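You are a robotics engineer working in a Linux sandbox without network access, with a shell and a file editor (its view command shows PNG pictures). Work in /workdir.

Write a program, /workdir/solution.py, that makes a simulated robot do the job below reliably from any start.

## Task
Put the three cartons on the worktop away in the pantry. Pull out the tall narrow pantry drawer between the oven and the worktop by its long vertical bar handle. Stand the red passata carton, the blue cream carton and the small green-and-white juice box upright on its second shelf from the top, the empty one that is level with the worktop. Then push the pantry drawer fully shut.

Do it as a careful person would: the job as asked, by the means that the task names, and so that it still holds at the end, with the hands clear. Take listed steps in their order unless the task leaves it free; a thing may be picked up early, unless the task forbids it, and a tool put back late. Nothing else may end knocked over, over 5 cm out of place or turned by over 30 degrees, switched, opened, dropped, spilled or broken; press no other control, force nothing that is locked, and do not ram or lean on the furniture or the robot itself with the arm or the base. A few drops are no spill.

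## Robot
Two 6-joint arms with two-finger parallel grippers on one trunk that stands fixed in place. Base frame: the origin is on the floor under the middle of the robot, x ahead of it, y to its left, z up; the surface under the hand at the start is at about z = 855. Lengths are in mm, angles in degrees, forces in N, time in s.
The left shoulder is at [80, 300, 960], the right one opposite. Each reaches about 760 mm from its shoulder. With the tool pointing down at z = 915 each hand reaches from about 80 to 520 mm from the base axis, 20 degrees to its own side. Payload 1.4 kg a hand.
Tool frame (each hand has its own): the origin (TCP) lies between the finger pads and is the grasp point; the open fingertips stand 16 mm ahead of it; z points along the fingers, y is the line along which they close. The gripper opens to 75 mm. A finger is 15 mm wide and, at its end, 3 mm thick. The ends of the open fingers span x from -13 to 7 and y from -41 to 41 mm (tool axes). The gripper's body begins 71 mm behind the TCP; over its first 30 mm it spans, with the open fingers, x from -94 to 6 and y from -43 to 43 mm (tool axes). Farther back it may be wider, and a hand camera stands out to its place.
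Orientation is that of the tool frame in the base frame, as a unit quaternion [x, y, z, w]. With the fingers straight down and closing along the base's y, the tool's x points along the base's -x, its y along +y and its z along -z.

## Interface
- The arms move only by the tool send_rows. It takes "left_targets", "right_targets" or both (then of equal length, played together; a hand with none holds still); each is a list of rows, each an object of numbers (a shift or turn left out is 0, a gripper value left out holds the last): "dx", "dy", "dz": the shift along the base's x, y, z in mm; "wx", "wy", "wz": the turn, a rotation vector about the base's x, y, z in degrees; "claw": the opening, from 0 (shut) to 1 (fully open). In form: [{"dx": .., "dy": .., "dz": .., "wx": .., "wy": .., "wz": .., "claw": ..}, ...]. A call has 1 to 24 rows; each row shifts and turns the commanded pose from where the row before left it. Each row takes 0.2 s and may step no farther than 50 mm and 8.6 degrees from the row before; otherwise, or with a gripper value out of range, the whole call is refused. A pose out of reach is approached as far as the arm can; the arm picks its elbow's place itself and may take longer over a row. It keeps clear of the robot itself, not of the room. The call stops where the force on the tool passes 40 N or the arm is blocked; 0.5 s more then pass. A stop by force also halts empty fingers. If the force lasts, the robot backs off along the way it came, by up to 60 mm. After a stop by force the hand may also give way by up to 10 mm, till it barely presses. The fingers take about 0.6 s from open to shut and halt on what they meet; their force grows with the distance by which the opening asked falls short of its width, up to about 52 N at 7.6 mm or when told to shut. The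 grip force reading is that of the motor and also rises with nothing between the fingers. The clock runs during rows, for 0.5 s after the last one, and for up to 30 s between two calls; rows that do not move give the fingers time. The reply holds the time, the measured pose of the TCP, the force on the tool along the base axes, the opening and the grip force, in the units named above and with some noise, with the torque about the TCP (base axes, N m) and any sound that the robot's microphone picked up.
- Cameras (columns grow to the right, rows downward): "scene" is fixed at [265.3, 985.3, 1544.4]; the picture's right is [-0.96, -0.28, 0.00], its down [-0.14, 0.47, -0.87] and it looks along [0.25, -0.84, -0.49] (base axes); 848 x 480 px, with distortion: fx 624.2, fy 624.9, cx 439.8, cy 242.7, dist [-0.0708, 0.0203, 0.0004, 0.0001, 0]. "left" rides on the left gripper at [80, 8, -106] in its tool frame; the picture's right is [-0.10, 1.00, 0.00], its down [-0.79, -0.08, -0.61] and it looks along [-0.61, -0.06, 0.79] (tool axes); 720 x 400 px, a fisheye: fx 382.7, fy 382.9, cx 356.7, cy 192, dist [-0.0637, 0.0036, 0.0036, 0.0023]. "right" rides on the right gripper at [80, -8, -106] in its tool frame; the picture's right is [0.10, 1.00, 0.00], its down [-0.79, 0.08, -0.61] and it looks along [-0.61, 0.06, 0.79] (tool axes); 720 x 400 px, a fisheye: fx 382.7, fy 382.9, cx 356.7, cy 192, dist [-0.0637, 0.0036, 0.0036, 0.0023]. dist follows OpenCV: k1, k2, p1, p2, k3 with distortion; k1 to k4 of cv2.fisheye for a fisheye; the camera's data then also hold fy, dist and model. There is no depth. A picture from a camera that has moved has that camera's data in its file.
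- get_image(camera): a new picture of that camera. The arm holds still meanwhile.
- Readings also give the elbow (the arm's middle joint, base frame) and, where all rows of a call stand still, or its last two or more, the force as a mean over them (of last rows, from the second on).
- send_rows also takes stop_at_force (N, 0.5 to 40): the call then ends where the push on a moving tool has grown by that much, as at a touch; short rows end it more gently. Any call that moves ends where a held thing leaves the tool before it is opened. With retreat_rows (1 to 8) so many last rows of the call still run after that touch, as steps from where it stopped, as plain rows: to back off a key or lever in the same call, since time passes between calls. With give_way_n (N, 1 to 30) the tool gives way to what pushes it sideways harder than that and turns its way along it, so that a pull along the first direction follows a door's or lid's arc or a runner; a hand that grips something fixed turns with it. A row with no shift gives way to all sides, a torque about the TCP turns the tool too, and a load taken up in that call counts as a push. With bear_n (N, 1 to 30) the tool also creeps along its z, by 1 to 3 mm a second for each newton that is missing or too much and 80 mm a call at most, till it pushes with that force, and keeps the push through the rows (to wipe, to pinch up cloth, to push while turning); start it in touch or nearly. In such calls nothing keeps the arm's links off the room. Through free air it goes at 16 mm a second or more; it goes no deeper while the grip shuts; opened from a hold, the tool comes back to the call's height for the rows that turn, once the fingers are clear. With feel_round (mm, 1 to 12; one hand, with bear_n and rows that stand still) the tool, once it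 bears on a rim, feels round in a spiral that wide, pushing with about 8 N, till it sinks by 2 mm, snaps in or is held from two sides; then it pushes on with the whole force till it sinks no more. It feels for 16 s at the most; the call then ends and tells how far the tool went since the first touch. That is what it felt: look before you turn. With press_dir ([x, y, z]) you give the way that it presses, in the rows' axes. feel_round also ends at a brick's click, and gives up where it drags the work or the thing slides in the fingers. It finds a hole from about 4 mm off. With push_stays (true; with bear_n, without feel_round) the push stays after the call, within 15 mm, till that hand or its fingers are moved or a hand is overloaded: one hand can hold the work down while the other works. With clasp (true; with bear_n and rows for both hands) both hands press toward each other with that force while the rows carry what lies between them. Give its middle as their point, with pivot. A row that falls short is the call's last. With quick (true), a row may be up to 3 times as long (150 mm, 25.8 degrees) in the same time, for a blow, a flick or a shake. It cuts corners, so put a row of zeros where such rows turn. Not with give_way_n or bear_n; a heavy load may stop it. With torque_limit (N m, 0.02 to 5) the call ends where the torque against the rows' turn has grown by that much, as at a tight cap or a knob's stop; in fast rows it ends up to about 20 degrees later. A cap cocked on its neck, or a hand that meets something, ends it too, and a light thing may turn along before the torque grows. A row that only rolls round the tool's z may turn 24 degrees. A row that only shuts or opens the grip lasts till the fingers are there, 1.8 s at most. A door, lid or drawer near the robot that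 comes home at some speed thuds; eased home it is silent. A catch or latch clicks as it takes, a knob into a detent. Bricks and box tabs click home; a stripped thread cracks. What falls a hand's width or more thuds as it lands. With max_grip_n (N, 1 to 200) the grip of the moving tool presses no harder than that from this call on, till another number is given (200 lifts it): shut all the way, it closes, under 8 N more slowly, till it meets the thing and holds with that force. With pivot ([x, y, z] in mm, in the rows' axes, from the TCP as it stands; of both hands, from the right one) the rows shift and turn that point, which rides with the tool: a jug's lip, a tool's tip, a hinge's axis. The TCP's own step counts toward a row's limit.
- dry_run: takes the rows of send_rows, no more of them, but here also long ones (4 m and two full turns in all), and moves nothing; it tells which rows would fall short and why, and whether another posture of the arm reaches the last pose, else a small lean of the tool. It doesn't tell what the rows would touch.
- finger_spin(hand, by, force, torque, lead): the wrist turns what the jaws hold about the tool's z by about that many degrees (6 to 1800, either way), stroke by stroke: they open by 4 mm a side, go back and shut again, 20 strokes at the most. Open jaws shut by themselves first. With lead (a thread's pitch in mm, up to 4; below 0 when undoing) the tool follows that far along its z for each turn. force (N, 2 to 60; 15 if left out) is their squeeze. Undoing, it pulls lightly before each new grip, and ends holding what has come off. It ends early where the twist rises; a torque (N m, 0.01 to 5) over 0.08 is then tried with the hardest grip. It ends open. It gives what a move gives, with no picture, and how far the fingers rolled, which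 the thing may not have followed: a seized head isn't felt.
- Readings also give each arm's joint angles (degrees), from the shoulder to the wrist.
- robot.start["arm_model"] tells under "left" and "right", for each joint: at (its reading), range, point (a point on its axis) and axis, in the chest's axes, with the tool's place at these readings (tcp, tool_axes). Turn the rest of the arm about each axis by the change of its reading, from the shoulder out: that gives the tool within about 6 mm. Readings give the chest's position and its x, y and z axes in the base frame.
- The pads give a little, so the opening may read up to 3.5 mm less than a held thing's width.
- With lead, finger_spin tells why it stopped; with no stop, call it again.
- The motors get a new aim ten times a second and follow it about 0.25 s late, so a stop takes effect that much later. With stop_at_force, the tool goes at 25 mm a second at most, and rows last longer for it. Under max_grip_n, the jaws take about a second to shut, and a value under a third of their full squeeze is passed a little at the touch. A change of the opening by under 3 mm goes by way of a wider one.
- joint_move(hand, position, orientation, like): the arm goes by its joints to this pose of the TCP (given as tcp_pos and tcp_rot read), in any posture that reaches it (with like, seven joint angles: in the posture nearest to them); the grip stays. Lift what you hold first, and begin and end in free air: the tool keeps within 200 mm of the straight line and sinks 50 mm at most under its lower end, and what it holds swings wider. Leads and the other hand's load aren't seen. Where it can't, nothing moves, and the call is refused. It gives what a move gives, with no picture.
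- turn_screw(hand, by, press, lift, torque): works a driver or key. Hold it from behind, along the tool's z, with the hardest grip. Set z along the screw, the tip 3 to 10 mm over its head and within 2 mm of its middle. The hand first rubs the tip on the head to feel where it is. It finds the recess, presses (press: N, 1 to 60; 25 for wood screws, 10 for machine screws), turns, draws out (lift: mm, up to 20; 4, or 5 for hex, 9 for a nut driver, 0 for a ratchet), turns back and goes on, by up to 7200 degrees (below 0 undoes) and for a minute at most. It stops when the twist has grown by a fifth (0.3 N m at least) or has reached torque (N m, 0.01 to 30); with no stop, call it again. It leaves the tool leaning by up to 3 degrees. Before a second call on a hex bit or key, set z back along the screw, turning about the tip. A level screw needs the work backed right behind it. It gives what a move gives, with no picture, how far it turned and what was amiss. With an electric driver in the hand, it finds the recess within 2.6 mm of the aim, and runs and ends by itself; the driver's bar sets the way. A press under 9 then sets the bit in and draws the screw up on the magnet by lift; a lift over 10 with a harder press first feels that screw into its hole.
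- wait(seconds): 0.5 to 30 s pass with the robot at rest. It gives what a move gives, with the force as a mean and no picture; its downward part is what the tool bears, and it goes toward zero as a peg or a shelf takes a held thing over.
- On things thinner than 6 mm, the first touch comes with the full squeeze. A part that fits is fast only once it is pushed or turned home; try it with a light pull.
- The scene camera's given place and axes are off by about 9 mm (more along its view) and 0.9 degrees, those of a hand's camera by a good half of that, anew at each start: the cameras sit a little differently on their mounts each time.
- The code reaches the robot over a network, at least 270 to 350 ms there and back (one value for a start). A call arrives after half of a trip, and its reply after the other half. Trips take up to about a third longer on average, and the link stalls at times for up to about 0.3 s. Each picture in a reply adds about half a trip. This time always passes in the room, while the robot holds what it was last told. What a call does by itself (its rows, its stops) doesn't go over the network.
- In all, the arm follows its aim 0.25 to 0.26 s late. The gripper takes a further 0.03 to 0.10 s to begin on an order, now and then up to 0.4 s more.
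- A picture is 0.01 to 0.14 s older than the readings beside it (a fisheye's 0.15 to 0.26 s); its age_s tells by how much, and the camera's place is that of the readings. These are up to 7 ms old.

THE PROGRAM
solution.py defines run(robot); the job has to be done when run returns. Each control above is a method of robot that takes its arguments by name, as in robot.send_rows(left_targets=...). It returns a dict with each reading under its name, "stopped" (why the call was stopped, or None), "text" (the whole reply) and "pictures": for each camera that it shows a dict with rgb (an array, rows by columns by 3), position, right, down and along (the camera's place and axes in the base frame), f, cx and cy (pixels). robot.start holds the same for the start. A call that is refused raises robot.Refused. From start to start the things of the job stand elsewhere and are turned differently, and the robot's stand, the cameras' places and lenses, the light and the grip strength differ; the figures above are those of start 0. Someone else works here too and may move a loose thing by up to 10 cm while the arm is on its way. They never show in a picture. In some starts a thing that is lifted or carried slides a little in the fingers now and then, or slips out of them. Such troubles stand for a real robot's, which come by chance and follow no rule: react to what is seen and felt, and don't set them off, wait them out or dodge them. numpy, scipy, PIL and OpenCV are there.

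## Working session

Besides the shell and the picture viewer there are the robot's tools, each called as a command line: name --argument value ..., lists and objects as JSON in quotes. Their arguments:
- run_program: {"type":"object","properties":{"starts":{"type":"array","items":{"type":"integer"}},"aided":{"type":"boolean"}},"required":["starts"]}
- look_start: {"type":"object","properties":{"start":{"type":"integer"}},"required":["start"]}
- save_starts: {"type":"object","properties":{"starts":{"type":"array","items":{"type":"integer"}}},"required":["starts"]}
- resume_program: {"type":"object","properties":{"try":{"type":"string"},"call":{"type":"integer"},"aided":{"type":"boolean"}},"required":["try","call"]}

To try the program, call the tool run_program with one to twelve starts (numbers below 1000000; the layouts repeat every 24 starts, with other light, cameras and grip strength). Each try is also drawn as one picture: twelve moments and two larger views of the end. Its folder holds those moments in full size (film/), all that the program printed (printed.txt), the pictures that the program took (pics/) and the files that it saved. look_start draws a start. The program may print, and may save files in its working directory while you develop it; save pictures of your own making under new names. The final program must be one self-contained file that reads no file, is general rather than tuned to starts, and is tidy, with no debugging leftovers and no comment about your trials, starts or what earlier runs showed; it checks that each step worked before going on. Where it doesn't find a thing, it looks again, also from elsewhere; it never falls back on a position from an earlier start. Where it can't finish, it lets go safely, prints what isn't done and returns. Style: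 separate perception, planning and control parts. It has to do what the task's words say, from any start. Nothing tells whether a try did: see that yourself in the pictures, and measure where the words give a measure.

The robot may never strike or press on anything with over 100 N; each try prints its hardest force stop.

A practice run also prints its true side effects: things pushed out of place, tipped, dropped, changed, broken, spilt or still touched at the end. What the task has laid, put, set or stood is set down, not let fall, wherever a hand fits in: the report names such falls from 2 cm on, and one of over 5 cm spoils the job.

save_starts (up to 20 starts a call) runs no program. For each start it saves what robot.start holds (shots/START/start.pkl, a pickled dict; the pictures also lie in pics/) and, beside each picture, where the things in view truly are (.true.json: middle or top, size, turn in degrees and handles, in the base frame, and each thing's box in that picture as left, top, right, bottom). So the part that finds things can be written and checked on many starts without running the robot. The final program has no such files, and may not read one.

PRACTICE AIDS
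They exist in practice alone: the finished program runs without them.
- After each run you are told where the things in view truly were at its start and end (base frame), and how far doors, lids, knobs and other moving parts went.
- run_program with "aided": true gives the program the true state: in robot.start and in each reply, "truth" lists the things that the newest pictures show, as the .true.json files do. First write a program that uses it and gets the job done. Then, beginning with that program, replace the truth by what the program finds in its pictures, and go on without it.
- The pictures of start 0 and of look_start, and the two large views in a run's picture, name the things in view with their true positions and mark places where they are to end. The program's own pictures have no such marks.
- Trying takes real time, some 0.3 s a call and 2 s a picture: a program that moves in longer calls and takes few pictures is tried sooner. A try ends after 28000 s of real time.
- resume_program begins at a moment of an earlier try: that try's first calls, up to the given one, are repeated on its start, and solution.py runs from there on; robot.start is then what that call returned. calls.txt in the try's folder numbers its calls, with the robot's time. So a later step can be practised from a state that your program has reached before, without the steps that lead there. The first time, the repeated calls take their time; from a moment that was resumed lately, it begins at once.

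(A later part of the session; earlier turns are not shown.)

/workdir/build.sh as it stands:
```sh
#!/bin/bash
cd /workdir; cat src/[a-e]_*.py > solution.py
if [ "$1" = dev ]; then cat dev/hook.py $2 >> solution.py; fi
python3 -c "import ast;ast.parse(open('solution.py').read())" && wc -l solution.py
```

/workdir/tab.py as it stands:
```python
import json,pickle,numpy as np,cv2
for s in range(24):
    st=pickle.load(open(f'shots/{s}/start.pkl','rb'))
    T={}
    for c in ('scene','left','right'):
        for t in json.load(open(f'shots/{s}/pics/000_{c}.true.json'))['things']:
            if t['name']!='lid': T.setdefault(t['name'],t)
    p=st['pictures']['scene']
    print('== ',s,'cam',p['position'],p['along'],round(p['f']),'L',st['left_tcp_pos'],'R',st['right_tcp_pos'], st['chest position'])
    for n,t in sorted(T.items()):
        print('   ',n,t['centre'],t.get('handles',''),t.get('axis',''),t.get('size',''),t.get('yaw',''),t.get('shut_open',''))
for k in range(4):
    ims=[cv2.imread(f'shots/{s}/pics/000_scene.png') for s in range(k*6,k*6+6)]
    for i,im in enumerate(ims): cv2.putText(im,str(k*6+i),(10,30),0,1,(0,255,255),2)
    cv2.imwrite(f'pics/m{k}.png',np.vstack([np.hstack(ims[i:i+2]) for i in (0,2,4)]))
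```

```bash
cd /workdir && cat src/d_control.py src/e_job.py dev/hook.py
```

```text
# ======================================================================================================
# Control
# ======================================================================================================

FREE_PACE, CARRY_PACE, FINE_PACE, HOME_PACE = 38.0, 24.0, 13.0, 5.0  # mm a row


class Blocked(Trouble):
    """A move ended before its last row."""


class Rig:
    """Moves the arms and takes pictures. Rows are relative, so it keeps track of each hand's aim."""

    def __init__(self, robot):
        self.robot, self.reply = robot, robot.start
        self.as_read = {side: arm_chain(Frame(), side) for side in SIDES}
        self.aims = {side: reading_frame(robot.start, side) for side in SIDES}

    def readings(self, side):
        return self.as_read[side].readings(reading_frame(self.reply, side))

    def aimed(self, side):
        return self.as_read[side].readings(self.aims[side])

    def width(self, side):
        return self.reply[f"{side}_grip_width"]

    def view(self, camera, pictures=None):
        pictures = pictures or self.robot.get_image(camera=camera)["pictures"]
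        view = View(camera, pictures[camera])
        view.readings = {side: self.readings(side) for side in SIDES}
        return view

    def send(self, side, rows, **options):
        self.reply = self.robot.send_rows(**{f"{side}_targets": rows}, **options)
        reason = self.reply["stopped"] or next((key for key in self.reply if "out of reach" in key), None)
        if reason:
            self.aims[side] = reading_frame(self.reply, side)
            raise Blocked(f"the {side} arm stopped: {reason}")

    @staticmethod
    def row(start, end):
        turn = Rotation.from_matrix(end.R @ start.R.T).as_rotvec(degrees=True)
        return dict(zip(("dx", "dy", "dz", "wx", "wy", "wz"), map(float, (*(end.p - start.p), *turn))))

    def follow(self, side, chain, poses, pace, **options):
        """Go through the poses in straight lines, easing in and out of each call."""
        corners = np.vstack([chain.pose(chain.tool(self.aimed(side))), poses])
        line = [np.linspace(a, b, int(np.linalg.norm((b - a) * METRIC) / 4) + 2)[1:]
                for a, b in zip(corners, corners[1:])]
        joints = np.vstack([self.aimed(side), chain.readings(tool_frame(np.concatenate(line)))])
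        tools = self.as_read[side].tool(joints)
        turns = np.degrees(Rotation.from_matrix(tools.R[1:] @ np.swapaxes(tools.R[:-1], 1, 2)).magnitude())
        effort = np.max([np.linalg.norm(np.diff(tools.p, axis=0), axis=1), 5.5 * turns,
                         4.5 * np.abs(np.diff(joints, axis=0)).max(1)], 0)
        clock = np.r_[0, np.cumsum(effort + 1e-6)] / pace
        for start, end in itertools.pairwise(np.linspace(0, clock[-1], int(clock[-1] / 21) + 2)):
            count = int(np.ceil(end - start)) + 2
            speeds = np.minimum(3, np.minimum(np.arange(1, count + 1), np.arange(count, 0, -1)))
            times = start + (end - start) * np.cumsum(speeds) / speeds.sum()
            rows = []
            for readings in np.transpose([np.interp(times, clock, joint) for joint in joints.T]):
                aim = self.as_read[side].tool(readings)
                rows.append(self.row(self.aims[side], aim))
                self.aims[side] = aim
            self.send(side, rows, **options)

    def settle(self, side, within=2.0):
        """Make up for what the soft joints leave between the hand and its aim."""
        for _ in range(3):
            row = self.row(reading_frame(self.reply, side), self.aims[side])
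            shift, turn = np.linalg.norm(np.reshape(list(row.values()), (2, 3)), axis=1)
            if shift < within and turn < within / 2:
                return
            share = 0.9 * min(1, 20 / (shift + 1e-9), 4 / (turn + 1e-9))
            self.send(side, [{key: share * value for key, value in row.items()}, {}])

    def grip(self, side, width):
        """Set the fingers' opening and return what it reads then."""
        self.send(side, [{"claw": float(width / FULL_GRIP)}, {}])
        return self.width(side)


# ======================================================================================================
# The job
# ======================================================================================================

PANTRY_MARKS = grid([PANTRY_FRONT + 10], (-230, -145, 0, 165), (880, 1100, 1440))
CORNER_MARKS = np.array([(0, 0, 750), (0, 0, 1000), (-40, 160, 750), (-40, 160, 1000), (-40, -145, 875),
                         (-90, 180, 860), (-90, 400, 860), (-90, 400, 677), (-350, 180, 865)], float)
WORKTOP_MARKS = grid((-480, -360, -240, -130), (210, 330, 450, 570, 690), [WORKTOP + 60])


class Job:
    def __init__(self, robot):
        self.rig = Rig(robot)
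        self.start = {camera: self.rig.view(camera, robot.start["pictures"]) for camera in ("scene", *SIDES)}
        self.layout, self.things, self.held = None, {}, {}
        self.parked, self.watched = set(), {side: [] for side in SIDES}

    # ---- looking

    @property
    def places(self):
        return {kind: seen.place for kind, seen in self.things.items()}

    @property
    def left_over(self):
        return [kind for kind in CARTONS if kind not in self.things or not on_shelf(self.things[kind].place)]

    def planner(self):
        return Planner(self.layout, self.places)

    def picture(self, camera):
        """A new picture, from whose edges the layout has learnt."""
        view = self.rig.view(camera)
        if camera != "scene":
            mount = self.layout.mounts[camera]
            view.mask_hand(mount, self.rig.width(camera))
            if camera in self.held:
                view.free[view.outline(mount.into(self.held[camera].load()[:, :3]))] = 0
        blocks = [row for kind, place in self.places.items() for row in thing_blocks(kind, place)]
        self.layout = self.layout.fitted(view, blocks)[0]
        return view

    def finder(self, view):
        return Finder(view, self.layout.frame(view), self.layout.screens(view))

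    def note_things(self, view):
        """Update the things on the worktop from a picture, and return their sightings."""
        kinds = [kind for kind in (*self.left_over, CUP) if all(hold.kind != kind for hold in self.held.values())]
        sightings = find_things(self.finder(view), kinds, self.places)
        for kind, seen in sightings.items():
            self.things[kind] = merged(self.things.get(kind), seen)
        return sightings

    def watch(self, side, targets, near=None, distance=450, anew=True):
        """Bring a hand's camera to bear on the targets."""
        self.make_way(side)
        planner = self.planner()
        space = self.space(side, extra=[OVER_WORKTOP])
        near = self.pose(side) if near is None else near
        pose = planner.viewpoint(space, self.start[side], targets, near, self.watched[side] * anew, distance)
        self.watched[side].append(pose)
        self.travel(side, pose, high=True)

    # ---- moving about

    def pose(self, side):
        chain = self.layout.chain(side)
        return chain.pose(chain.tool(self.rig.aimed(side)))

    def space(self, side, without=None, extra=()):
        other = next(other for other in SIDES if other != side)
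        arm = self.layout.chain(other).blocks(self.rig.readings(other))
        return self.planner().space(side, without, extra=[*extra, *arm])

    def go(self, side, poses, pace, **options):
        self.parked.discard(side)
        self.rig.follow(side, self.layout.chain(side), poses, pace, **options)

    def travel(self, side, goal, high=False):
        """Go round all obstacles to the goal; if `high`, over anything that may stand on the worktop."""
        hold, start = self.held.get(side), self.pose(side)
        spheres = hold.spheres if hold else hand_spheres(round(self.rig.width(side)))
        space = self.space(side, extra=[OVER_WORKTOP] * high)
        if high and space.margins(np.array([start, goal]), spheres)[0].min() < 5:
            space = self.space(side)
        self.go(side, space.route(start, goal, spheres, level=bool(hold)), CARRY_PACE if hold else FREE_PACE)

    def park(self, side):
        if side not in self.parked:
            self.travel(side, self.planner().park(side), high=True)
            self.parked.add(side)

    def make_way(self, side):
        self.park(next(other for other in SIDES if other != side))

    # ---- finding everything

    def survey(self):
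        mounts = {side: reading_frame(self.rig.reply, side).inverse() @ self.start[side].given for side in SIDES}
        for side in SIDES:
            self.start[side].mask_hand(mounts[side], FULL_GRIP)
        guesses = find_kitchen(self.start["scene"], mounts)[:5]
        self.layout = max((guess.fitted(self.start["right"])[0] for guess in guesses), key=lambda guess: guess.score)
        self.layout = next(guess for guess in guesses if guess.fitted(self.start["right"])[0].score == self.layout.score)
        for side in SIDES:
            self.rig.settle(side)
            self.go(side, self.pose(side) + [[0, 0, 90, 0, 0], [0, 0, 170, 0, -32]], CARRY_PACE)
        self.parked.add("right")
        views = self.calibrate("left", [PANTRY_MARKS, CORNER_MARKS] * 2)
        views += self.calibrate("right", [WORKTOP_MARKS, CORNER_MARKS, PANTRY_MARKS, WORKTOP_MARKS, WORKTOP_MARKS])
        self.park("right")
        for view in [self.picture("scene")] + views[-5:]:
            self.note_things(view)

    def calibrate(self, side, subjects):
        views = []
        for targets in subjects:
            self.watch(side, targets)
            views.append(self.rig.view(side))
        mount = self.layout.mounts[side] = fit_mount(side, self.layout.mounts[side], views)
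        for view in views + [self.start[side]]:
            view.mask_hand(mount, FULL_GRIP)
        self.layout = self.layout.calibrated(views + [self.start[side]])
        return views

    def look_for(self, kind):
        for side in ("right", "right", "left", "right", "right"):
            if kind not in self.things:
                self.watch(side, WORKTOP_MARKS)
                self.note_things(self.picture(side))
                self.note_things(self.picture("scene"))
        if kind not in self.things:
            raise Trouble(f"the {kind.name} is nowhere to be seen")

    # ---- the drawer

    def take_bar(self, plan):
        """Grip the handle bar for the stroke that plan(planner) gives, and return that stroke."""
        side = plan(self.planner()).side
        if side is None:
            raise Trouble("no arm can work the pantry drawer")
        self.make_way(side)
        for _ in range(3):
            move = plan(self.planner(), [side])
            self.travel(side, move.poses[0], high=True)
            self.rig.settle(side)
            self.picture(side)
            move = plan(self.planner(), [side])
            self.rig.grip(side, BAR_GRIP)
            self.travel(side, move.poses[0])
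            self.go(side, move.poses[1:2], FINE_PACE)
            self.rig.settle(side, 3)
            if abs(self.rig.grip(side, 0) - 2 * BAR_RADIUS) < 6:
                return move
            self.rig.grip(side, BAR_GRIP)
            self.go(side, move.poses[:1], FINE_PACE)
        raise Trouble("the fingers do not catch the pantry's handle")

    def leave_bar(self, side):
        """Let go of the bar, draw back and measure how far the drawer is open."""
        bar = (self.layout.chain(side).tool(self.rig.readings(side)) @ Frame((0, 0, -BAR_DEPTH))).p
        self.layout = self.layout.opened(max(bar[0], 0), 8)
        self.rig.grip(side, BAR_GRIP)
        self.go(side, backed_off(self.pose(side), BAR_STANDOFF), FINE_PACE)
        self.rig.grip(side, FULL_GRIP) if self.space(side).margins(self.pose(side)[None], hand_spheres(FULL_GRIP))[0][0] > 15 else None
        self.picture(side)
        self.picture("scene")

    def open_pantry(self):
        move = self.take_bar(Planner.pull)
        self.go(move.side, move.poses[2:5], HOME_PACE * 1.5)
        self.go(move.side, move.poses[5:-1], FINE_PACE * 1.3)
        self.leave_bar(move.side)

    def shut_pantry(self):
        move = self.take_bar(Planner.push)
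        self.go(move.side, move.poses[2:-5], FINE_PACE * 1.3)
        try:
            self.go(move.side, np.vstack([move.poses[-5:-1], move.poses[-2] - [6, 0, 0, 0, 0]]), HOME_PACE)
        except Blocked:
            pass
        self.leave_bar(move.side)
        self.park(move.side)

    # ---- the cartons

    def choose(self):
        """The next pick, and the places to set the carton down on if it cannot go straight to the shelf."""
        planner = self.planner()
        picks = {kind: planner.picks(kind) for kind in self.left_over}
        direct = cheapest(planner.direct(picks[kind]) for kind in picks)
        if direct.cost < 28:
            return direct, None
        for kind in sorted(picks, key=lambda kind: (kind != getattr(direct.hold, "kind", None), picks[kind][0].cost if picks[kind] else np.inf)):
            onward = planner.onward(kind)
            relayed = planner.relayed(picks[kind], onward)
            if relayed.cost < direct.cost:
                return relayed, onward
            if np.isfinite(direct.cost):
                return direct, None
        raise Trouble("no carton can be brought to the shelf")

    def regrasp(self, pick):
        """The same hold, planned for where the carton is now known to be."""
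        space = self.planner().space(pick.side, pick.hold.kind)
        cost, poses = self.planner().grasps(space, pick.hold, self.places[pick.hold.kind][None], SKEWS)
        return replace(pick, cost=cost[0], poses=poses[0])

    def approach(self, pick):
        """Come up to the carton, looking on the way. Returns the corrected pick, or None if it needs planning anew."""
        side, kind = pick.side, pick.hold.kind
        planned = self.places[kind]
        self.watch(side, planned[:3] + grid((-50, 0, 50), (-50, 0, 50), (20, 120)), pick.poses[0] + [0, 0, 100, 0, 15], 280, False)
        self.rig.grip(side, FULL_GRIP)
        self.note_things(self.picture(side))
        for _ in range(3):
            pick = self.regrasp(pick)
            if not np.isfinite(pick.cost) or np.linalg.norm(self.places[kind][:2] - planned[:2]) > 25:
                return None
            self.travel(side, pick.poses[0])
            self.rig.settle(side)
            seen = self.note_things(self.picture(side)).get(kind)
            if seen is None:
                return None
            pick = self.regrasp(pick)
            if np.isfinite(pick.cost) and np.linalg.norm((pick.poses[0] - self.pose(side)) * METRIC) < 25:
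                return pick
        return None

    def take(self, pick):
        side, hold = pick.side, pick.hold
        clear, grasp, lifted = pick.poses
        self.go(side, [clear, grasp], FINE_PACE)
        self.rig.settle(side)
        if abs(self.rig.grip(side, 0) - hold.width) > 7:
            self.rig.grip(side, FULL_GRIP)
            self.go(side, [clear], FINE_PACE)
            return False
        if hold.by_lid:
            hold = replace(hold, twist=grasp[3] - self.places[hold.kind][3])
        self.held[side] = hold
        del self.things[hold.kind]
        self.picture(side)
        self.go(side, [lifted], FINE_PACE)
        self.picture(side)
        return True

    def stand(self, side, down, clear):
        """Lower the held carton until it stands, let go and draw back."""
        hold = self.held[side]
        self.rig.settle(side)
        self.picture(side)
        try:
            self.go(side, [down - [0, 0, 4, 0, 0]], HOME_PACE, stop_at_force=20)
        except Blocked:
            pass
        self.rig.grip(side, release_width(hold))
        del self.held[side]
        self.things[hold.kind] = Sighting(hold.place(down), np.full(4, 6.0), 0, 0, 0)
        self.go(side, [clear], FINE_PACE)
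        seen = self.finder(self.picture(side)).standing(hold.kind, hold.place(down), np.array([8, 8, 2, 10]))
        if seen.usable:
            self.things[hold.kind] = seen

    def deliver(self, side, onward):
        hold = self.held[side]
        move = self.planner().shelve(side, hold) if onward is None else Move()
        if np.isfinite(move.cost):
            self.travel(side, move.poses[0])
            self.rig.settle(side)
            self.picture(side)
            self.go(side, move.poses[:1], FINE_PACE)
            self.go(side, move.poses[1:3], FINE_PACE * 0.7)
            self.go(side, move.poses[3:4], FINE_PACE * 0.7)
        else:
            move = self.planner().set_aside(side, hold, onward or self.planner().onward(hold.kind))
            self.travel(side, move.poses[0])
        self.stand(side, *move.poses[-2:])

    def put_cartons_away(self):
        for _ in range(14):
            if not self.left_over:
                return
            for kind in self.left_over:
                self.look_for(kind)
            pick, onward = self.choose()
            pick = self.approach(pick)
            if pick and self.take(pick):
                self.deliver(pick.side, onward)
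        raise Trouble("too many attempts")


def run(robot):
    job = Job(robot)
    job.survey()
    job.open_pantry()
    job.put_cartons_away()
    job.shut_pantry()


# ---------------- dev hook (not part of the final program) ----------------
import pickle as _pickle, time as _time, traceback as _tb
np.set_printoptions(linewidth=220, suppress=True, precision=1)
_LOG = []; _G = {}
_NAMES = {'passata carton': PASSATA, 'double cream carton': CREAM, 'juice box': JUICE, 'red cup': CUP}
def _short(a):
    if isinstance(a, Move): return f'Move({a.cost:.1f} {a.side} {_short(a.hold)})'
    if isinstance(a, Hold): return f'[{a.kind.name} t{a.twist:.0f} p{a.pitch:.0f} h{a.height:.0f} b{a.back:.0f}]'
    if isinstance(a, Kind): return a.name
    if isinstance(a, np.ndarray): return str(a) if a.size < 7 else '[..]'
    if isinstance(a, (tuple, list)): return '(' + ','.join(_short(x) for x in a[:3]) + ')'
    if isinstance(a, View): return a.camera
    if isinstance(a, Sighting): return f'{a.place} m{a.match:.2f} s{a.shown:.2f}'
    if isinstance(a, dict): return '{' + '; '.join(f'{_short(k)}: {_short(v)}' for k, v in a.items()) + '}'
    if isinstance(a, float): return f'{a:.1f}'
    return getattr(a, '__name__', None) or str(a)[:60]
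def _truth(reply):
    out = {}
    for t in reply.get('truth') or []:
        if t['name'] == 'narrow pantry drawer':
            if 'K' not in _G:
                u = unit(np.array(t['axis'], float)); o = np.array(t['handles'][0]) * [1, 1, 0] - u * t['now']
                _G['K'] = Frame(o, np.array([u, [-u[1], u[0], 0], [0, 0, 1]]).T)
            out['op'] = t['now']
    for t in reply.get('truth') or []:
        if t['name'] in _NAMES and 'K' in _G:
            K = _G['K']; a = np.degrees(np.arctan2(K.R[1, 0], K.R[0, 0]))
            out[t['name'].split()[-2]] = np.r_[K.into(np.array([t['centre']], float))[0, :2], t['foot_top_z'][0], wrap(t['yaw'] - a, 180), t['tilt']]
    return out
class _Spy:
    def __init__(s, robot):
        s._r = robot; s.start = robot.start; s.n = 0; s.Refused = robot.Refused; s._keep('start', {}, robot.start); _truth(robot.start)
    def _keep(s, name, kw, r):
        e = {k: v for k, v in r.items() if k not in ('pictures', 'arm_model')}
        e['pictures'] = {c: {**p, 'rgb': cv2.imencode('.png', np.asarray(p['rgb']))[1]} for c, p in (r.get('pictures') or {}).items()}
        job = _G.get('job')
        st = None
        if job is not None and job.layout is not None:
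            st = dict(mean=job.layout.mean, cov=job.layout.cov, mounts={k: (m.p, m.R) for k, m in job.layout.mounts.items()},
                      places={k.name: p for k, p in job.places.items()}, held={k: (h.kind.name, h.twist, h.pitch, h.height, h.back) for k, h in job.held.items()})
        _LOG.append(dict(name=name, kw=kw, reply=e, state=st, stack=list(_G.get('stack', []))))
    def __getattr__(s, name):
        def call(**kw):
            r = getattr(s._r, name)(**kw); s.n += 1; s._keep(name, kw, r); pad = '  ' * len(_G.get('stack', []))
            if name == 'send_rows':
                side = 'left' if 'left_targets' in kw else 'right'; job = _G['job']; aim = job.rig.aims[side]; got = reading_frame(r, side)
                K = job.layout.robot.R if job.layout else np.eye(3)
                print(f"{pad}#{s.n} t{r['time_s']:.0f} {side[0]} n{len(kw[side + '_targets'])} at", job.pose(side) if job.layout else '', 'err', K @ (got.p - aim.p), 'rot %.1f' % np.degrees(Rotation.from_matrix(got.R @ aim.R.T).magnitude()),
                      'F', K @ r[side + '_contact_force'], 'w', r[side + '_grip_width'], r[side + '_finger_force'], r['stopped'] or '', *[f'{k}={v}' for k, v in r.items() if 'sound' in k or 'reach' in k or 'heard' in k])
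            else:
                print(f'{pad}#{s.n} {name}', kw, 'TRUTH', _short(_truth(r)))
            return r
        return call
def _trace(cls, names):
    for name in names:
        def wrapped(self, *a, _f=getattr(cls, name), _n=name, **k):
            st = _G.setdefault('stack', []); pad = '  ' * len(st); t = _time.process_time()
            if _n not in _QUIET: print(f'{pad}> {_n}', *map(_short, a))
            st.append(_n)
            try: r = _f(self, *a, **k)
            except Exception as e:
                print(f'{pad}! {_n} {e!r}'); raise
            finally: st.pop()
            if _n == 'picture': print(f'{pad}  layout', self.layout.mean[:3], self.layout.mean[Layout.PARTS[a[0]]], 'op %.1f' % self.layout.opening)
            elif r is not None and _n != 'calibrate': print(f'{pad}< {_n} cpu {_time.process_time() - t:.1f}', _short(r))
            return r
        setattr(cls, name, wrapped)
_QUIET = {'picture', 'note_things', 'regrasp'}
_SKIP = {'pose', 'space', 'go', 'planner', 'finder', 'make_way', 'travel', 'park'}
_trace(Job, [n for n, f in vars(Job).items() if callable(f) and not n.startswith('_') and n not in _SKIP])
_init = Job.__init__
def _init2(self, robot): _G['job'] = self; self.layout = None; _init(self, robot)
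Job.__init__ = _init2
_run = run
def run(robot):
    try: _run(_Spy(robot))
    except Exception: print(_tb.format_exc())
    finally:
        print('CPU', _time.process_time()); _pickle.dump(_LOG, open('log.pkl', 'wb'))
```

```bash
cd /workdir && cat dev/lib.py; python3 tab.py 2>/dev/null | head -40; ls runs
```

```text
import sys,os,glob,time,pickle,json
os.environ.setdefault('OMP_NUM_THREADS','1'); os.environ.setdefault('OPENBLAS_NUM_THREADS','1')
sys.path.insert(0,'/workdir/dev'); sys.path.insert(0,'/workdir')
import util
from util import truth,kframe,start,loadpic
os.system('cd /workdir && cat src/[a-e]_*.py > dev/_sol%d.py'%os.getpid())
import importlib; S=importlib.import_module('_sol%d'%os.getpid())
import atexit; atexit.register(lambda p='/workdir/dev/_sol%d.py'%os.getpid(): os.remove(p))
globals().update({k:v for k,v in vars(S).items() if not k.startswith('__')})
np.set_printoptions(linewidth=200,suppress=True,precision=1)
NAMES={'passata carton':PASSATA,'double cream carton':CREAM,'juice box':JUICE,'red cup':CUP}
def true_robot(n):
    o,R=kframe(n); return Frame(o,R).inverse()
def true_places(n,T=None):
    rob=true_robot(n); T=T or truth(n); a=np.degrees(np.arctan2(rob.R[1,0],rob.R[0,0])); out={}
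    for k,kind in NAMES.items():
        if k in T: out[kind]=np.r_[rob.out(np.array([T[k]['centre']]))[0,:2],T[k].get('foot_top_z',[855])[0],wrap(T[k]['yaw']+a)]
    return out
def mkview(cam,pic,read):
    v=View(cam,pic)
    for s in SIDES: v.readings[s]=arm_chain(Frame(),s).readings(reading_frame(read,s))
    return v
def mounts_of(s): return {h:reading_frame(s,h).inverse()@View(h,s['pictures'][h]).given for h in SIDES}
def stand_of(n):
    r=true_robot(n); return np.r_[r.p[:2],np.degrees(np.arctan2(r.R[1,0],r.R[0,0]))]
def draw_edges(L,v,im=None):
    im=np.clip(v.rgb[...,::-1]*1.3,0,255).astype(np.uint8).copy() if im is None else im
    f=L.frame(v); m=EdgeMarks(v,f,kitchen_edges(L.opening,f.p),L.screens(v))
    for p in m.pixels: cv2.circle(im,tuple((p*8).astype(int)),8,(0,255,0),-1,shift=3)
    return im
def montage(ims,cols,path='pics/a.png',scale=1):
    h=max(i.shape[0] for i in ims); w=max(i.shape[1] for i in ims)
    ims=[np.pad(i,((0,h-i.shape[0]),(0,w-i.shape[1]),(0,0))) for i in ims]
    while len(ims)%cols: ims.append(ims[0]*0)
    im=np.vstack([np.hstack(ims[i:i+cols]) for i in range(0,len(ims),cols)])
    cv2.imwrite(path,cv2.resize(im,None,fx=scale,fy=scale,interpolation=cv2.INTER_AREA))
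def draw_box(im,v,frame,kind,F,col=(0,255,255)):
    uv=v.pixels(frame.into(F.out(corners(kind)[:8])))
    for i in range(8):
        for k in (1,2,4):
            if i&k and min(uv[i,0],uv[i^k,0])>-5000: cv2.line(im,tuple((uv[i]*8).astype(int)),tuple((uv[i^k]*8).astype(int)),col,1,cv2.LINE_AA,3)
def report(si,tp):
    out=''
    for k in (*CARTONS,CUP):
        if k in si:
            s=si[k]; e=s.place-tp[k] if k in tp else s.place; e[3]=wrap(e[3],180)*(k is not CUP)
            out+=f' | {k.name[:4]} {e[0]:4.0f}{e[1]:4.0f}{e[3]:4.0f} sd{s.spread[:2].max():3.0f}{s.spread[3]:3.0f} m{s.match:.2f} s{s.shown:.2f} {s.pixels:5.0f}'
        else: out+=f' | {k.name[:4]} '+'-'*36
    return out
==  0 cam [ 265.3  985.3 1544.4] [ 0.2483 -0.8366 -0.4883] 624 L [393.8, 300.4, 891.7] R [394.3, -300.2, 885.7] [-0.0, 0.2, 960.0]
    double cream carton [665.0, -321.0, 921.0]   [57.0, 57.0, 133.0] -158.0 
    juice box [541.0, -293.0, 914.0]   [48.0, 38.0, 118.0] -178.0 
    narrow pantry drawer [919.0, 60.0, 745.0] [[769.0, 210.0, 1010.0]] [-0.71, 0.71, 0.0]   [0.0, 440.0]
    passata carton [725.0, -37.0, 921.0]   [75.0, 47.0, 133.0] 86.0 
    red cup [764.0, -552.0, 925.0]   [76.0, 74.0, 140.0] -45.0 
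    top drawer [549.0, -453.0, 723.0] [[366.0, -270.0, 770.0]] [-0.71, 0.71, 0.0]   [0.0, 430.0]
==  1 cam [-647.8 -205.3 1723.6] [ 0.8017 -0.0447 -0.596 ] 624 L [397.9, 302.4, 885.0] R [161.8, -542.0, 887.8] [-0.1, 0.1, 960.0]
    double cream carton [168.0, -657.0, 921.0]   [57.0, 57.0, 133.0] -18.0 
    juice box [0.0, -658.0, 914.0]   [48.0, 38.0, 118.0] -143.0 
    narrow pantry drawer [492.0, -558.0, 745.0] [[492.0, -345.0, 1010.0]] [0.0, 1.0, 0.0]   [0.0, 440.0]
    passata carton [56.0, -554.0, 921.0]   [75.0, 47.0, 133.0] -106.0 
    red cup [-50.0, -894.0, 925.0]   [76.0, 74.0, 140.0] -90.0 
    top drawer [-132.0, -658.0, 723.0] [[-132.0, -400.0, 770.0]] [0.0, 1.0, 0.0]   [0.0, 430.0]
==  2 cam [ -222.9 -1301.9  2237.5] [ 0.379   0.6839 -0.6235] 624 L [399.0, 301.1, 885.8] R [397.5, -300.2, 885.4] [0.1, -0.2, 959.9]
    double cream carton [664.0, -431.0, 921.0]   [57.0, 57.0, 133.0] -91.0 
    juice box [478.0, -407.0, 914.0]   [48.0, 38.0, 118.0] -63.0 
    narrow pantry drawer [919.0, 60.0, 745.0] [[769.0, 210.0, 1010.0]] [-0.71, 0.71, 0.0]   [0.0, 440.0]
    passata carton [564.0, -214.0, 921.0]   [75.0, 47.0, 133.0] 137.0 
    red cup [641.0, -618.0, 925.0]   [76.0, 74.0, 140.0] -45.0 
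    top drawer [549.0, -453.0, 723.0] [[366.0, -270.0, 770.0]] [-0.71, 0.71, 0.0]   [0.0, 430.0]
==  3 cam [  32.1 -569.  1948.8] [ 0.3727  0.481  -0.7936] 523 L [393.8, 299.9, 888.4] R [398.0, -300.0, 884.5] [0.1, 0.0, 959.9]
    double cream carton [633.0, -397.0, 921.0]   [57.0, 57.0, 133.0] -37.0 
    juice box [456.0, -433.0, 914.0]   [48.0, 38.0, 118.0] 144.0 
    narrow pantry drawer [919.0, -11.0, 745.0] [[769.0, 140.0, 1010.0]] [-0.71, 0.71, 0.0]   [0.0, 440.0]
    passata carton [705.0, -325.0, 921.0]   [75.0, 47.0, 133.0] -78.0 
    top drawer [549.0, -523.0, 723.0] [[366.0, -341.0, 770.0]] [-0.71, 0.71, 0.0]   [0.0, 430.0]
==  4 cam [   8.4 -809.9 1728.5] [ 0.3847  0.6974 -0.6047] 558 L [398.7, 301.9, 886.1] R [398.0, -301.0, 884.9] [0.0, -0.0, 959.8]
    double cream carton [601.0, -339.0, 921.0]   [57.0, 57.0, 133.0] 167.0 
    juice box [466.0, -411.0, 914.0]   [48.0, 38.0, 118.0] 138.0 
    narrow pantry drawer [919.0, 60.0, 745.0] [[769.0, 210.0, 1010.0]] [-0.71, 0.71, 0.0]   [0.0, 440.0]
    passata carton [682.0, -234.0, 921.0]   [75.0, 47.0, 133.0] 55.0 
    red cup [617.0, -642.0, 925.0]   [76.0, 74.0, 140.0] -45.0 
    top drawer [549.0, -453.0, 723.0] [[366.0, -270.0, 770.0]] [-0.71, 0.71, 0.0]   [0.0, 430.0]
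==  5 cam [  36.8  -56.  1520.3] [ 0.6956 -0.471  -0.5425] 344 L [398.1, 297.6, 886.0] R [398.0, -299.5, 884.7] [-0.1, -0.0, 960.0]
    double cream carton [94.0, -698.0, 921.0]   [57.0, 57.0, 133.0] 179.0 
    juice box [49.0, -630.0, 914.0]   [48.0, 38.0, 118.0] -88.0 
    narrow pantry drawer [543.0, -608.0, 745.0] [[542.0, -395.0, 1010.0]] [0.0, 1.0, 0.0]   [0.0, 440.0]
    passata carton [256.0, -610.0, 921.0]   [75.0, 47.0, 133.0] -78.0 
==  6 cam [-157.8  940.9 1989.9] [ 0.4246 -0.6262 -0.6539] 624 L [393.4, 297.5, 891.8] R [305.5, -298.0, 884.5] [-0.1, 0.0, 960.0]
002_start1
004_start4
005_start23
006_start13
```

```bash
cd /workdir && ./build.sh dev
```

```text
1773 solution.py
```

run_program --starts '[8,3]' --aided true

```text
start 8: the program ran to its end; ended at 462 s after 158 calls; force stops 0; side effects: none; picture: runs/007_start8/film.png
truly, at the start (base frame, mm): narrow pantry drawer middle [707.0, -152.0, 745.0], slid to 0.0 (shut 0.0, open 440.0); juice box middle [326.0, -482.0, 914.0], turned -12.0 degrees; passata carton middle [638.0, -441.0, 921.0], turned -52.0 degrees; double cream carton middle [691.0, -530.0, 921.0], turned 99.0 degrees; lid middle [326.0, -482.0, 971.0], turned -12.0 degrees; lid middle [638.0, -441.0, 986.0], turned -52.0 degrees; lid middle [691.0, -530.0, 986.0], turned 99.0 degrees; top drawer middle [337.0, -665.0, 723.0], slid to 0.0 (shut 0.0, open 430.0)
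truly, at the end (base frame, mm): narrow pantry drawer middle [707.0, -152.0, 745.0], slid to 0.3 (shut 0.0, open 440.0); top drawer middle [337.0, -665.0, 723.0], slid to 0.0 (shut 0.0, open 430.0)
truly, parts that move: narrow pantry drawer slides from 0 (shut) to 440 (open) mm: 0 at the start, 0 to 381.7 on the way, 0.3 at the end; top drawer slides from 0 (shut) to 430 (open) mm: 0 at the start, 0 to 0 on the way, 0 at the end; oven temperature dial turns from 0 (shut) to 260 (open) degrees: 0 at the start, 0 to 0 on the way, 0 at the end
 12. ] err [-0.8  1.  -4.8] rot 0.7 F [-0.3 -0.2 -2.1] w 74.8 0.0 
    #143 t426 l n2 at [ 438.6   20.1 1092.5 -160.    12. ] err [-0.8  0.9 -0.8] rot 0.5 F [-1.6  1.2 -2. ] w 74.8 0.1 
      #144 get_image {'camera': 'left'} TRUTH {op: 381.7; juice: [ 25.5  84.9 850.   -1.    0. ]; passata: [113.1  41.  850.   89.    0. ]; cream: [239.   66.5 850.    0.    0. ]}
      layout [ 395.1  391.4 -133.9] [-0.8 -0.  -1.  -0.   0.2 -0.5] op 383.6
    #145 t429 l n2 at [ 438.3   21.  1096.7 -160.2   11.2] err [-0.8  0.9  1.6] rot 0.6 F [ 0.1  1.  -0.8] w 45.6 0.2 
    #146 t430 l n3 at [ 438.7   20.1 1092.5 -160.    12. ] err [-0.7  1.   3.5] rot 0.7 F [ 1.6 -0.7  2. ] w 45.6 0.1 
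    #147 t435 l n20 at [ 379.    -1.7 1079.  -160.    12. ] err [0.8 0.3 4.4] rot 0.8 F [ 0.8 -0.8  1.8] w 45.6 0.1 
    #148 t436 l n2 at [ 379.    -1.7 1079.  -160.    12. ] err [-1.2  0.   1. ] rot 0.3 F [ 2.6 -0.7  2. ] w 45.6 0.0 
    #149 t438 l n2 at [ 379.    -1.7 1079.  -160.    12. ] err [-1.2 -0.3  1.1] rot 0.1 F [ 1.3 -0.7  1.7] w 14.2 50.2 
  < take_bar cpu 1.5 Move(10.5 left None)
  #150 t441 l n14 at [ 244.7   -0.  1079.  -180.    12. ] err [ 1.6 -1.   2.4] rot 1.0 F [ 7.5  1.2 -0.2] w 13.6 50.2 
  #151 t445 l n14 at [  44.6    0.  1079.  -180.    12. ] err [ 3.8 -1.1  3. ] rot 0.7 F [7.8 1.5 0.1] w 13.6 50.2 
  #152 t449 l n16 at [ -10.9   -0.  1079.  -180.    12. ] err [ 2.9 -1.   3.3] rot 0.7 F [10.3  2.5  1.2] w 13.6 50.1  heard=click
  > leave_bar left
    #153 t451 l n2 at [ -10.9   -0.  1079.  -180.    12. ] err [ 3.4 -1.8  4. ] rot 0.8 F [-0.3 -0.4 -0.2] w 45.8 0.1 
    #154 t454 l n8 at [  52.7    0.  1092.5 -180.    12. ] err [-5.   0.2 -3.9] rot 0.8 F [-4.7 -1.3  0.8] w 45.8 0.1 
    #155 t456 l n2 at [  52.7    0.  1092.5 -180.    12. ] err [-5.3  0.9 -4.2] rot 0.9 F [-2.   0.1  0.1] w 74.6 0.1 
      #156 get_image {'camera': 'left'} TRUTH {op: 0.3; juice: [-355.7   84.1  850.    -1.     0. ]; passata: [-268.    40.3  850.    89.     0. ]; cream: [-142.8   66.5  850.     0.     0. ]}
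      layout [ 395.1  391.8 -133.9] [-1.1  0.3 -0.7  0.1 -0.  -0.3] op 2.6
      #157 get_image {'camera': 'scene'} TRUTH {op: 0.3; juice: [-355.7   84.1  850.    -1.     0. ]; passata: [-268.    40.3  850.    89.     0. ]; cream: [-142.8   66.5  850.     0.     0. ]}
      layout [ 395.1  391.8 -133.9] [-15.6  -5.  -10.2   0.3   1.1   0.3] op 2.1
  #158 t461 l n18 at [ 601.9 -157.6 1120.   -83.9   40. ] err [-1.7 -0.5 -2.8] rot 0.5 F [-0.4  1.9 -5.3] w 74.6 0.1 
CPU 166.147792029

start 3: the program ran to its end; ended at 679 s after 215 calls; force stops 0; side effects: none; picture: runs/007_start3/film.png
truly, at the start (base frame, mm): narrow pantry drawer middle [919.0, -11.0, 745.0], slid to 0.0 (shut 0.0, open 440.0); juice box middle [456.0, -433.0, 914.0], turned 144.0 degrees; passata carton middle [705.0, -325.0, 921.0], turned -78.0 degrees; double cream carton middle [633.0, -397.0, 921.0], turned -37.0 degrees; lid middle [456.0, -433.0, 971.0], turned 144.0 degrees; lid middle [633.0, -397.0, 986.0], turned -37.0 degrees; top drawer middle [549.0, -523.0, 723.0], slid to 0.0 (shut 0.0, open 430.0); lid middle [705.0, -325.0, 986.0], turned -78.0 degrees
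truly, at the end (base frame, mm): narrow pantry drawer middle [919.0, -11.0, 745.0], slid to -0.0 (shut 0.0, open 440.0)
truly, parts that move: narrow pantry drawer slides from 0 (shut) to 440 (open) mm: 0 at the start, 0 to 414.5 on the way, -0 at the end; top drawer slides from 0 (shut) to 430 (open) mm: 0 at the start, 0 to 0 on the way, 0 at the end
010.  -160.    -0. ] err [-1.3  0.3  0.1] rot 0.4 F [-0.8  2.5 -0.3] w 74.8 0.0 
      #200 get_image {'camera': 'left'} TRUTH {op: 414.5; juice: [237.6  80.6 850.  -87.    0. ]; passata: [ 40.3  62.9 850.   89.    0. ]; cream: [141.4  73.5 850.   89.    0. ]}
      layout [ 444.9  650.6 -133.8] [-1.2 -0.5 -0.7 -1.2 -1.2  1.7] op 414.1
    #201 t642 l n2 at [ 470.4   20.5 1011.7 -160.1   -0.1] err [-1.2  0.   0. ] rot 0.4 F [-0.9  1.3 -1. ] w 45.7 0.0 
    #202 t643 l n3 at [ 470.5   20.5 1010.  -160.    -0. ] err [-1.1 -0.7  1.9] rot 0.4 F [-0.6  0.5 -0.5] w 45.7 0.1 
    #203 t646 l n7 at [ 409.4   -1.7 1010.  -160.     0. ] err [1.1 0.  3.1] rot 0.5 F [1.4 4.3 0.2] w 45.7 0.1 
    #204 t647 l n2 at [ 409.4   -1.7 1010.  -160.     0. ] err [ 0.8 -0.5  0.5] rot 0.3 F [1.6 3.7 1.4] w 45.7 0.1 
    #205 t648 l n2 at [ 409.4   -1.7 1010.  -160.     0. ] err [0.3 0.9 0.4] rot 0.7 F [1.6 1.1 1. ] w 14.3 59.2 
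  < take_bar cpu 1.4 Move(9.9 left None)
  #206 t652 l n16 at [ 231.5   -0.4 1010.  -175.    -0. ] err [5.4 0.8 1.9] rot 1.0 F [5.7 3.8 0.4] w 14.0 58.5 
  #207 t656 l n16 at [  43.7   -0.4 1010.  -175.     0. ] err [5.8 0.4 4.7] rot 1.8 F [12.4  9.3  1.1] w 14.0 59.0 
  #208 t661 l n16 at [  13.6   -0.6 1010.  -172.6   -0. ] err [ 2.7 -0.2  5.1] rot 1.8 F [14.3  9.8 -0.5] w 13.9 59.7 
  #209 t665 l n16 at [ -10.8   -1.3 1010.  -165.    -0. ] err [ 1.8 -1.8  5.8] rot 0.9 F [14.3 10.5 -0.4] w 13.6 58.7  heard=click
  > leave_bar left
    #210 t666 l n2 at [ -10.8   -1.3 1010.  -165.    -0. ] err [ 1.8 -3.8  7.1] rot 0.4 F [ 8.4  6.3 -0.8] w 45.5 0.1 
    #211 t670 l n15 at [  52.    15.5 1010.  -165.    -0. ] err [ -3.4  -1.7 -10.2] rot 1.6 F [-5.6 -4.3 -1. ] w 45.5 0.0 
      #212 get_image {'camera': 'left'} TRUTH {op: -0.0; juice: [-176.8   80.6  850.   -87.     0. ]; passata: [-374.1   62.9  850.    89.     0. ]; cream: [-272.9   73.5  850.    89.     0. ]}
      layout [ 445.   650.8 -133.8] [-1.4 -0.1 -0.5 -1.3 -1.3  1.6] op -0.2
      #213 get_image {'camera': 'scene'} TRUTH {op: -0.0; juice: [-176.8   80.6  850.   -87.     0. ]; passata: [-374.1   62.9  850.    89.     0. ]; cream: [-272.9   73.5  850.    89.     0. ]}
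      layout [ 445.   650.8 -133.8] [-17.   -2.5 -11.    0.2   0.1   0.7] op 0.6
  #214 t675 l n14 at [ 368.7   96.5 1059.5 -113.9   10.4] err [-3.3 -1.5  0.3] rot 0.7 F [-1.1  0.  -2.3] w 45.5 0.1 
  #215 t679 l n14 at [ 752.5  130.7 1120.   -63.8   40. ] err [-1.1 -2.8 -1.3] rot 0.4 F [-3.   1.9 -4.4] w 45.5 0.0 
CPU 287.339237802
```

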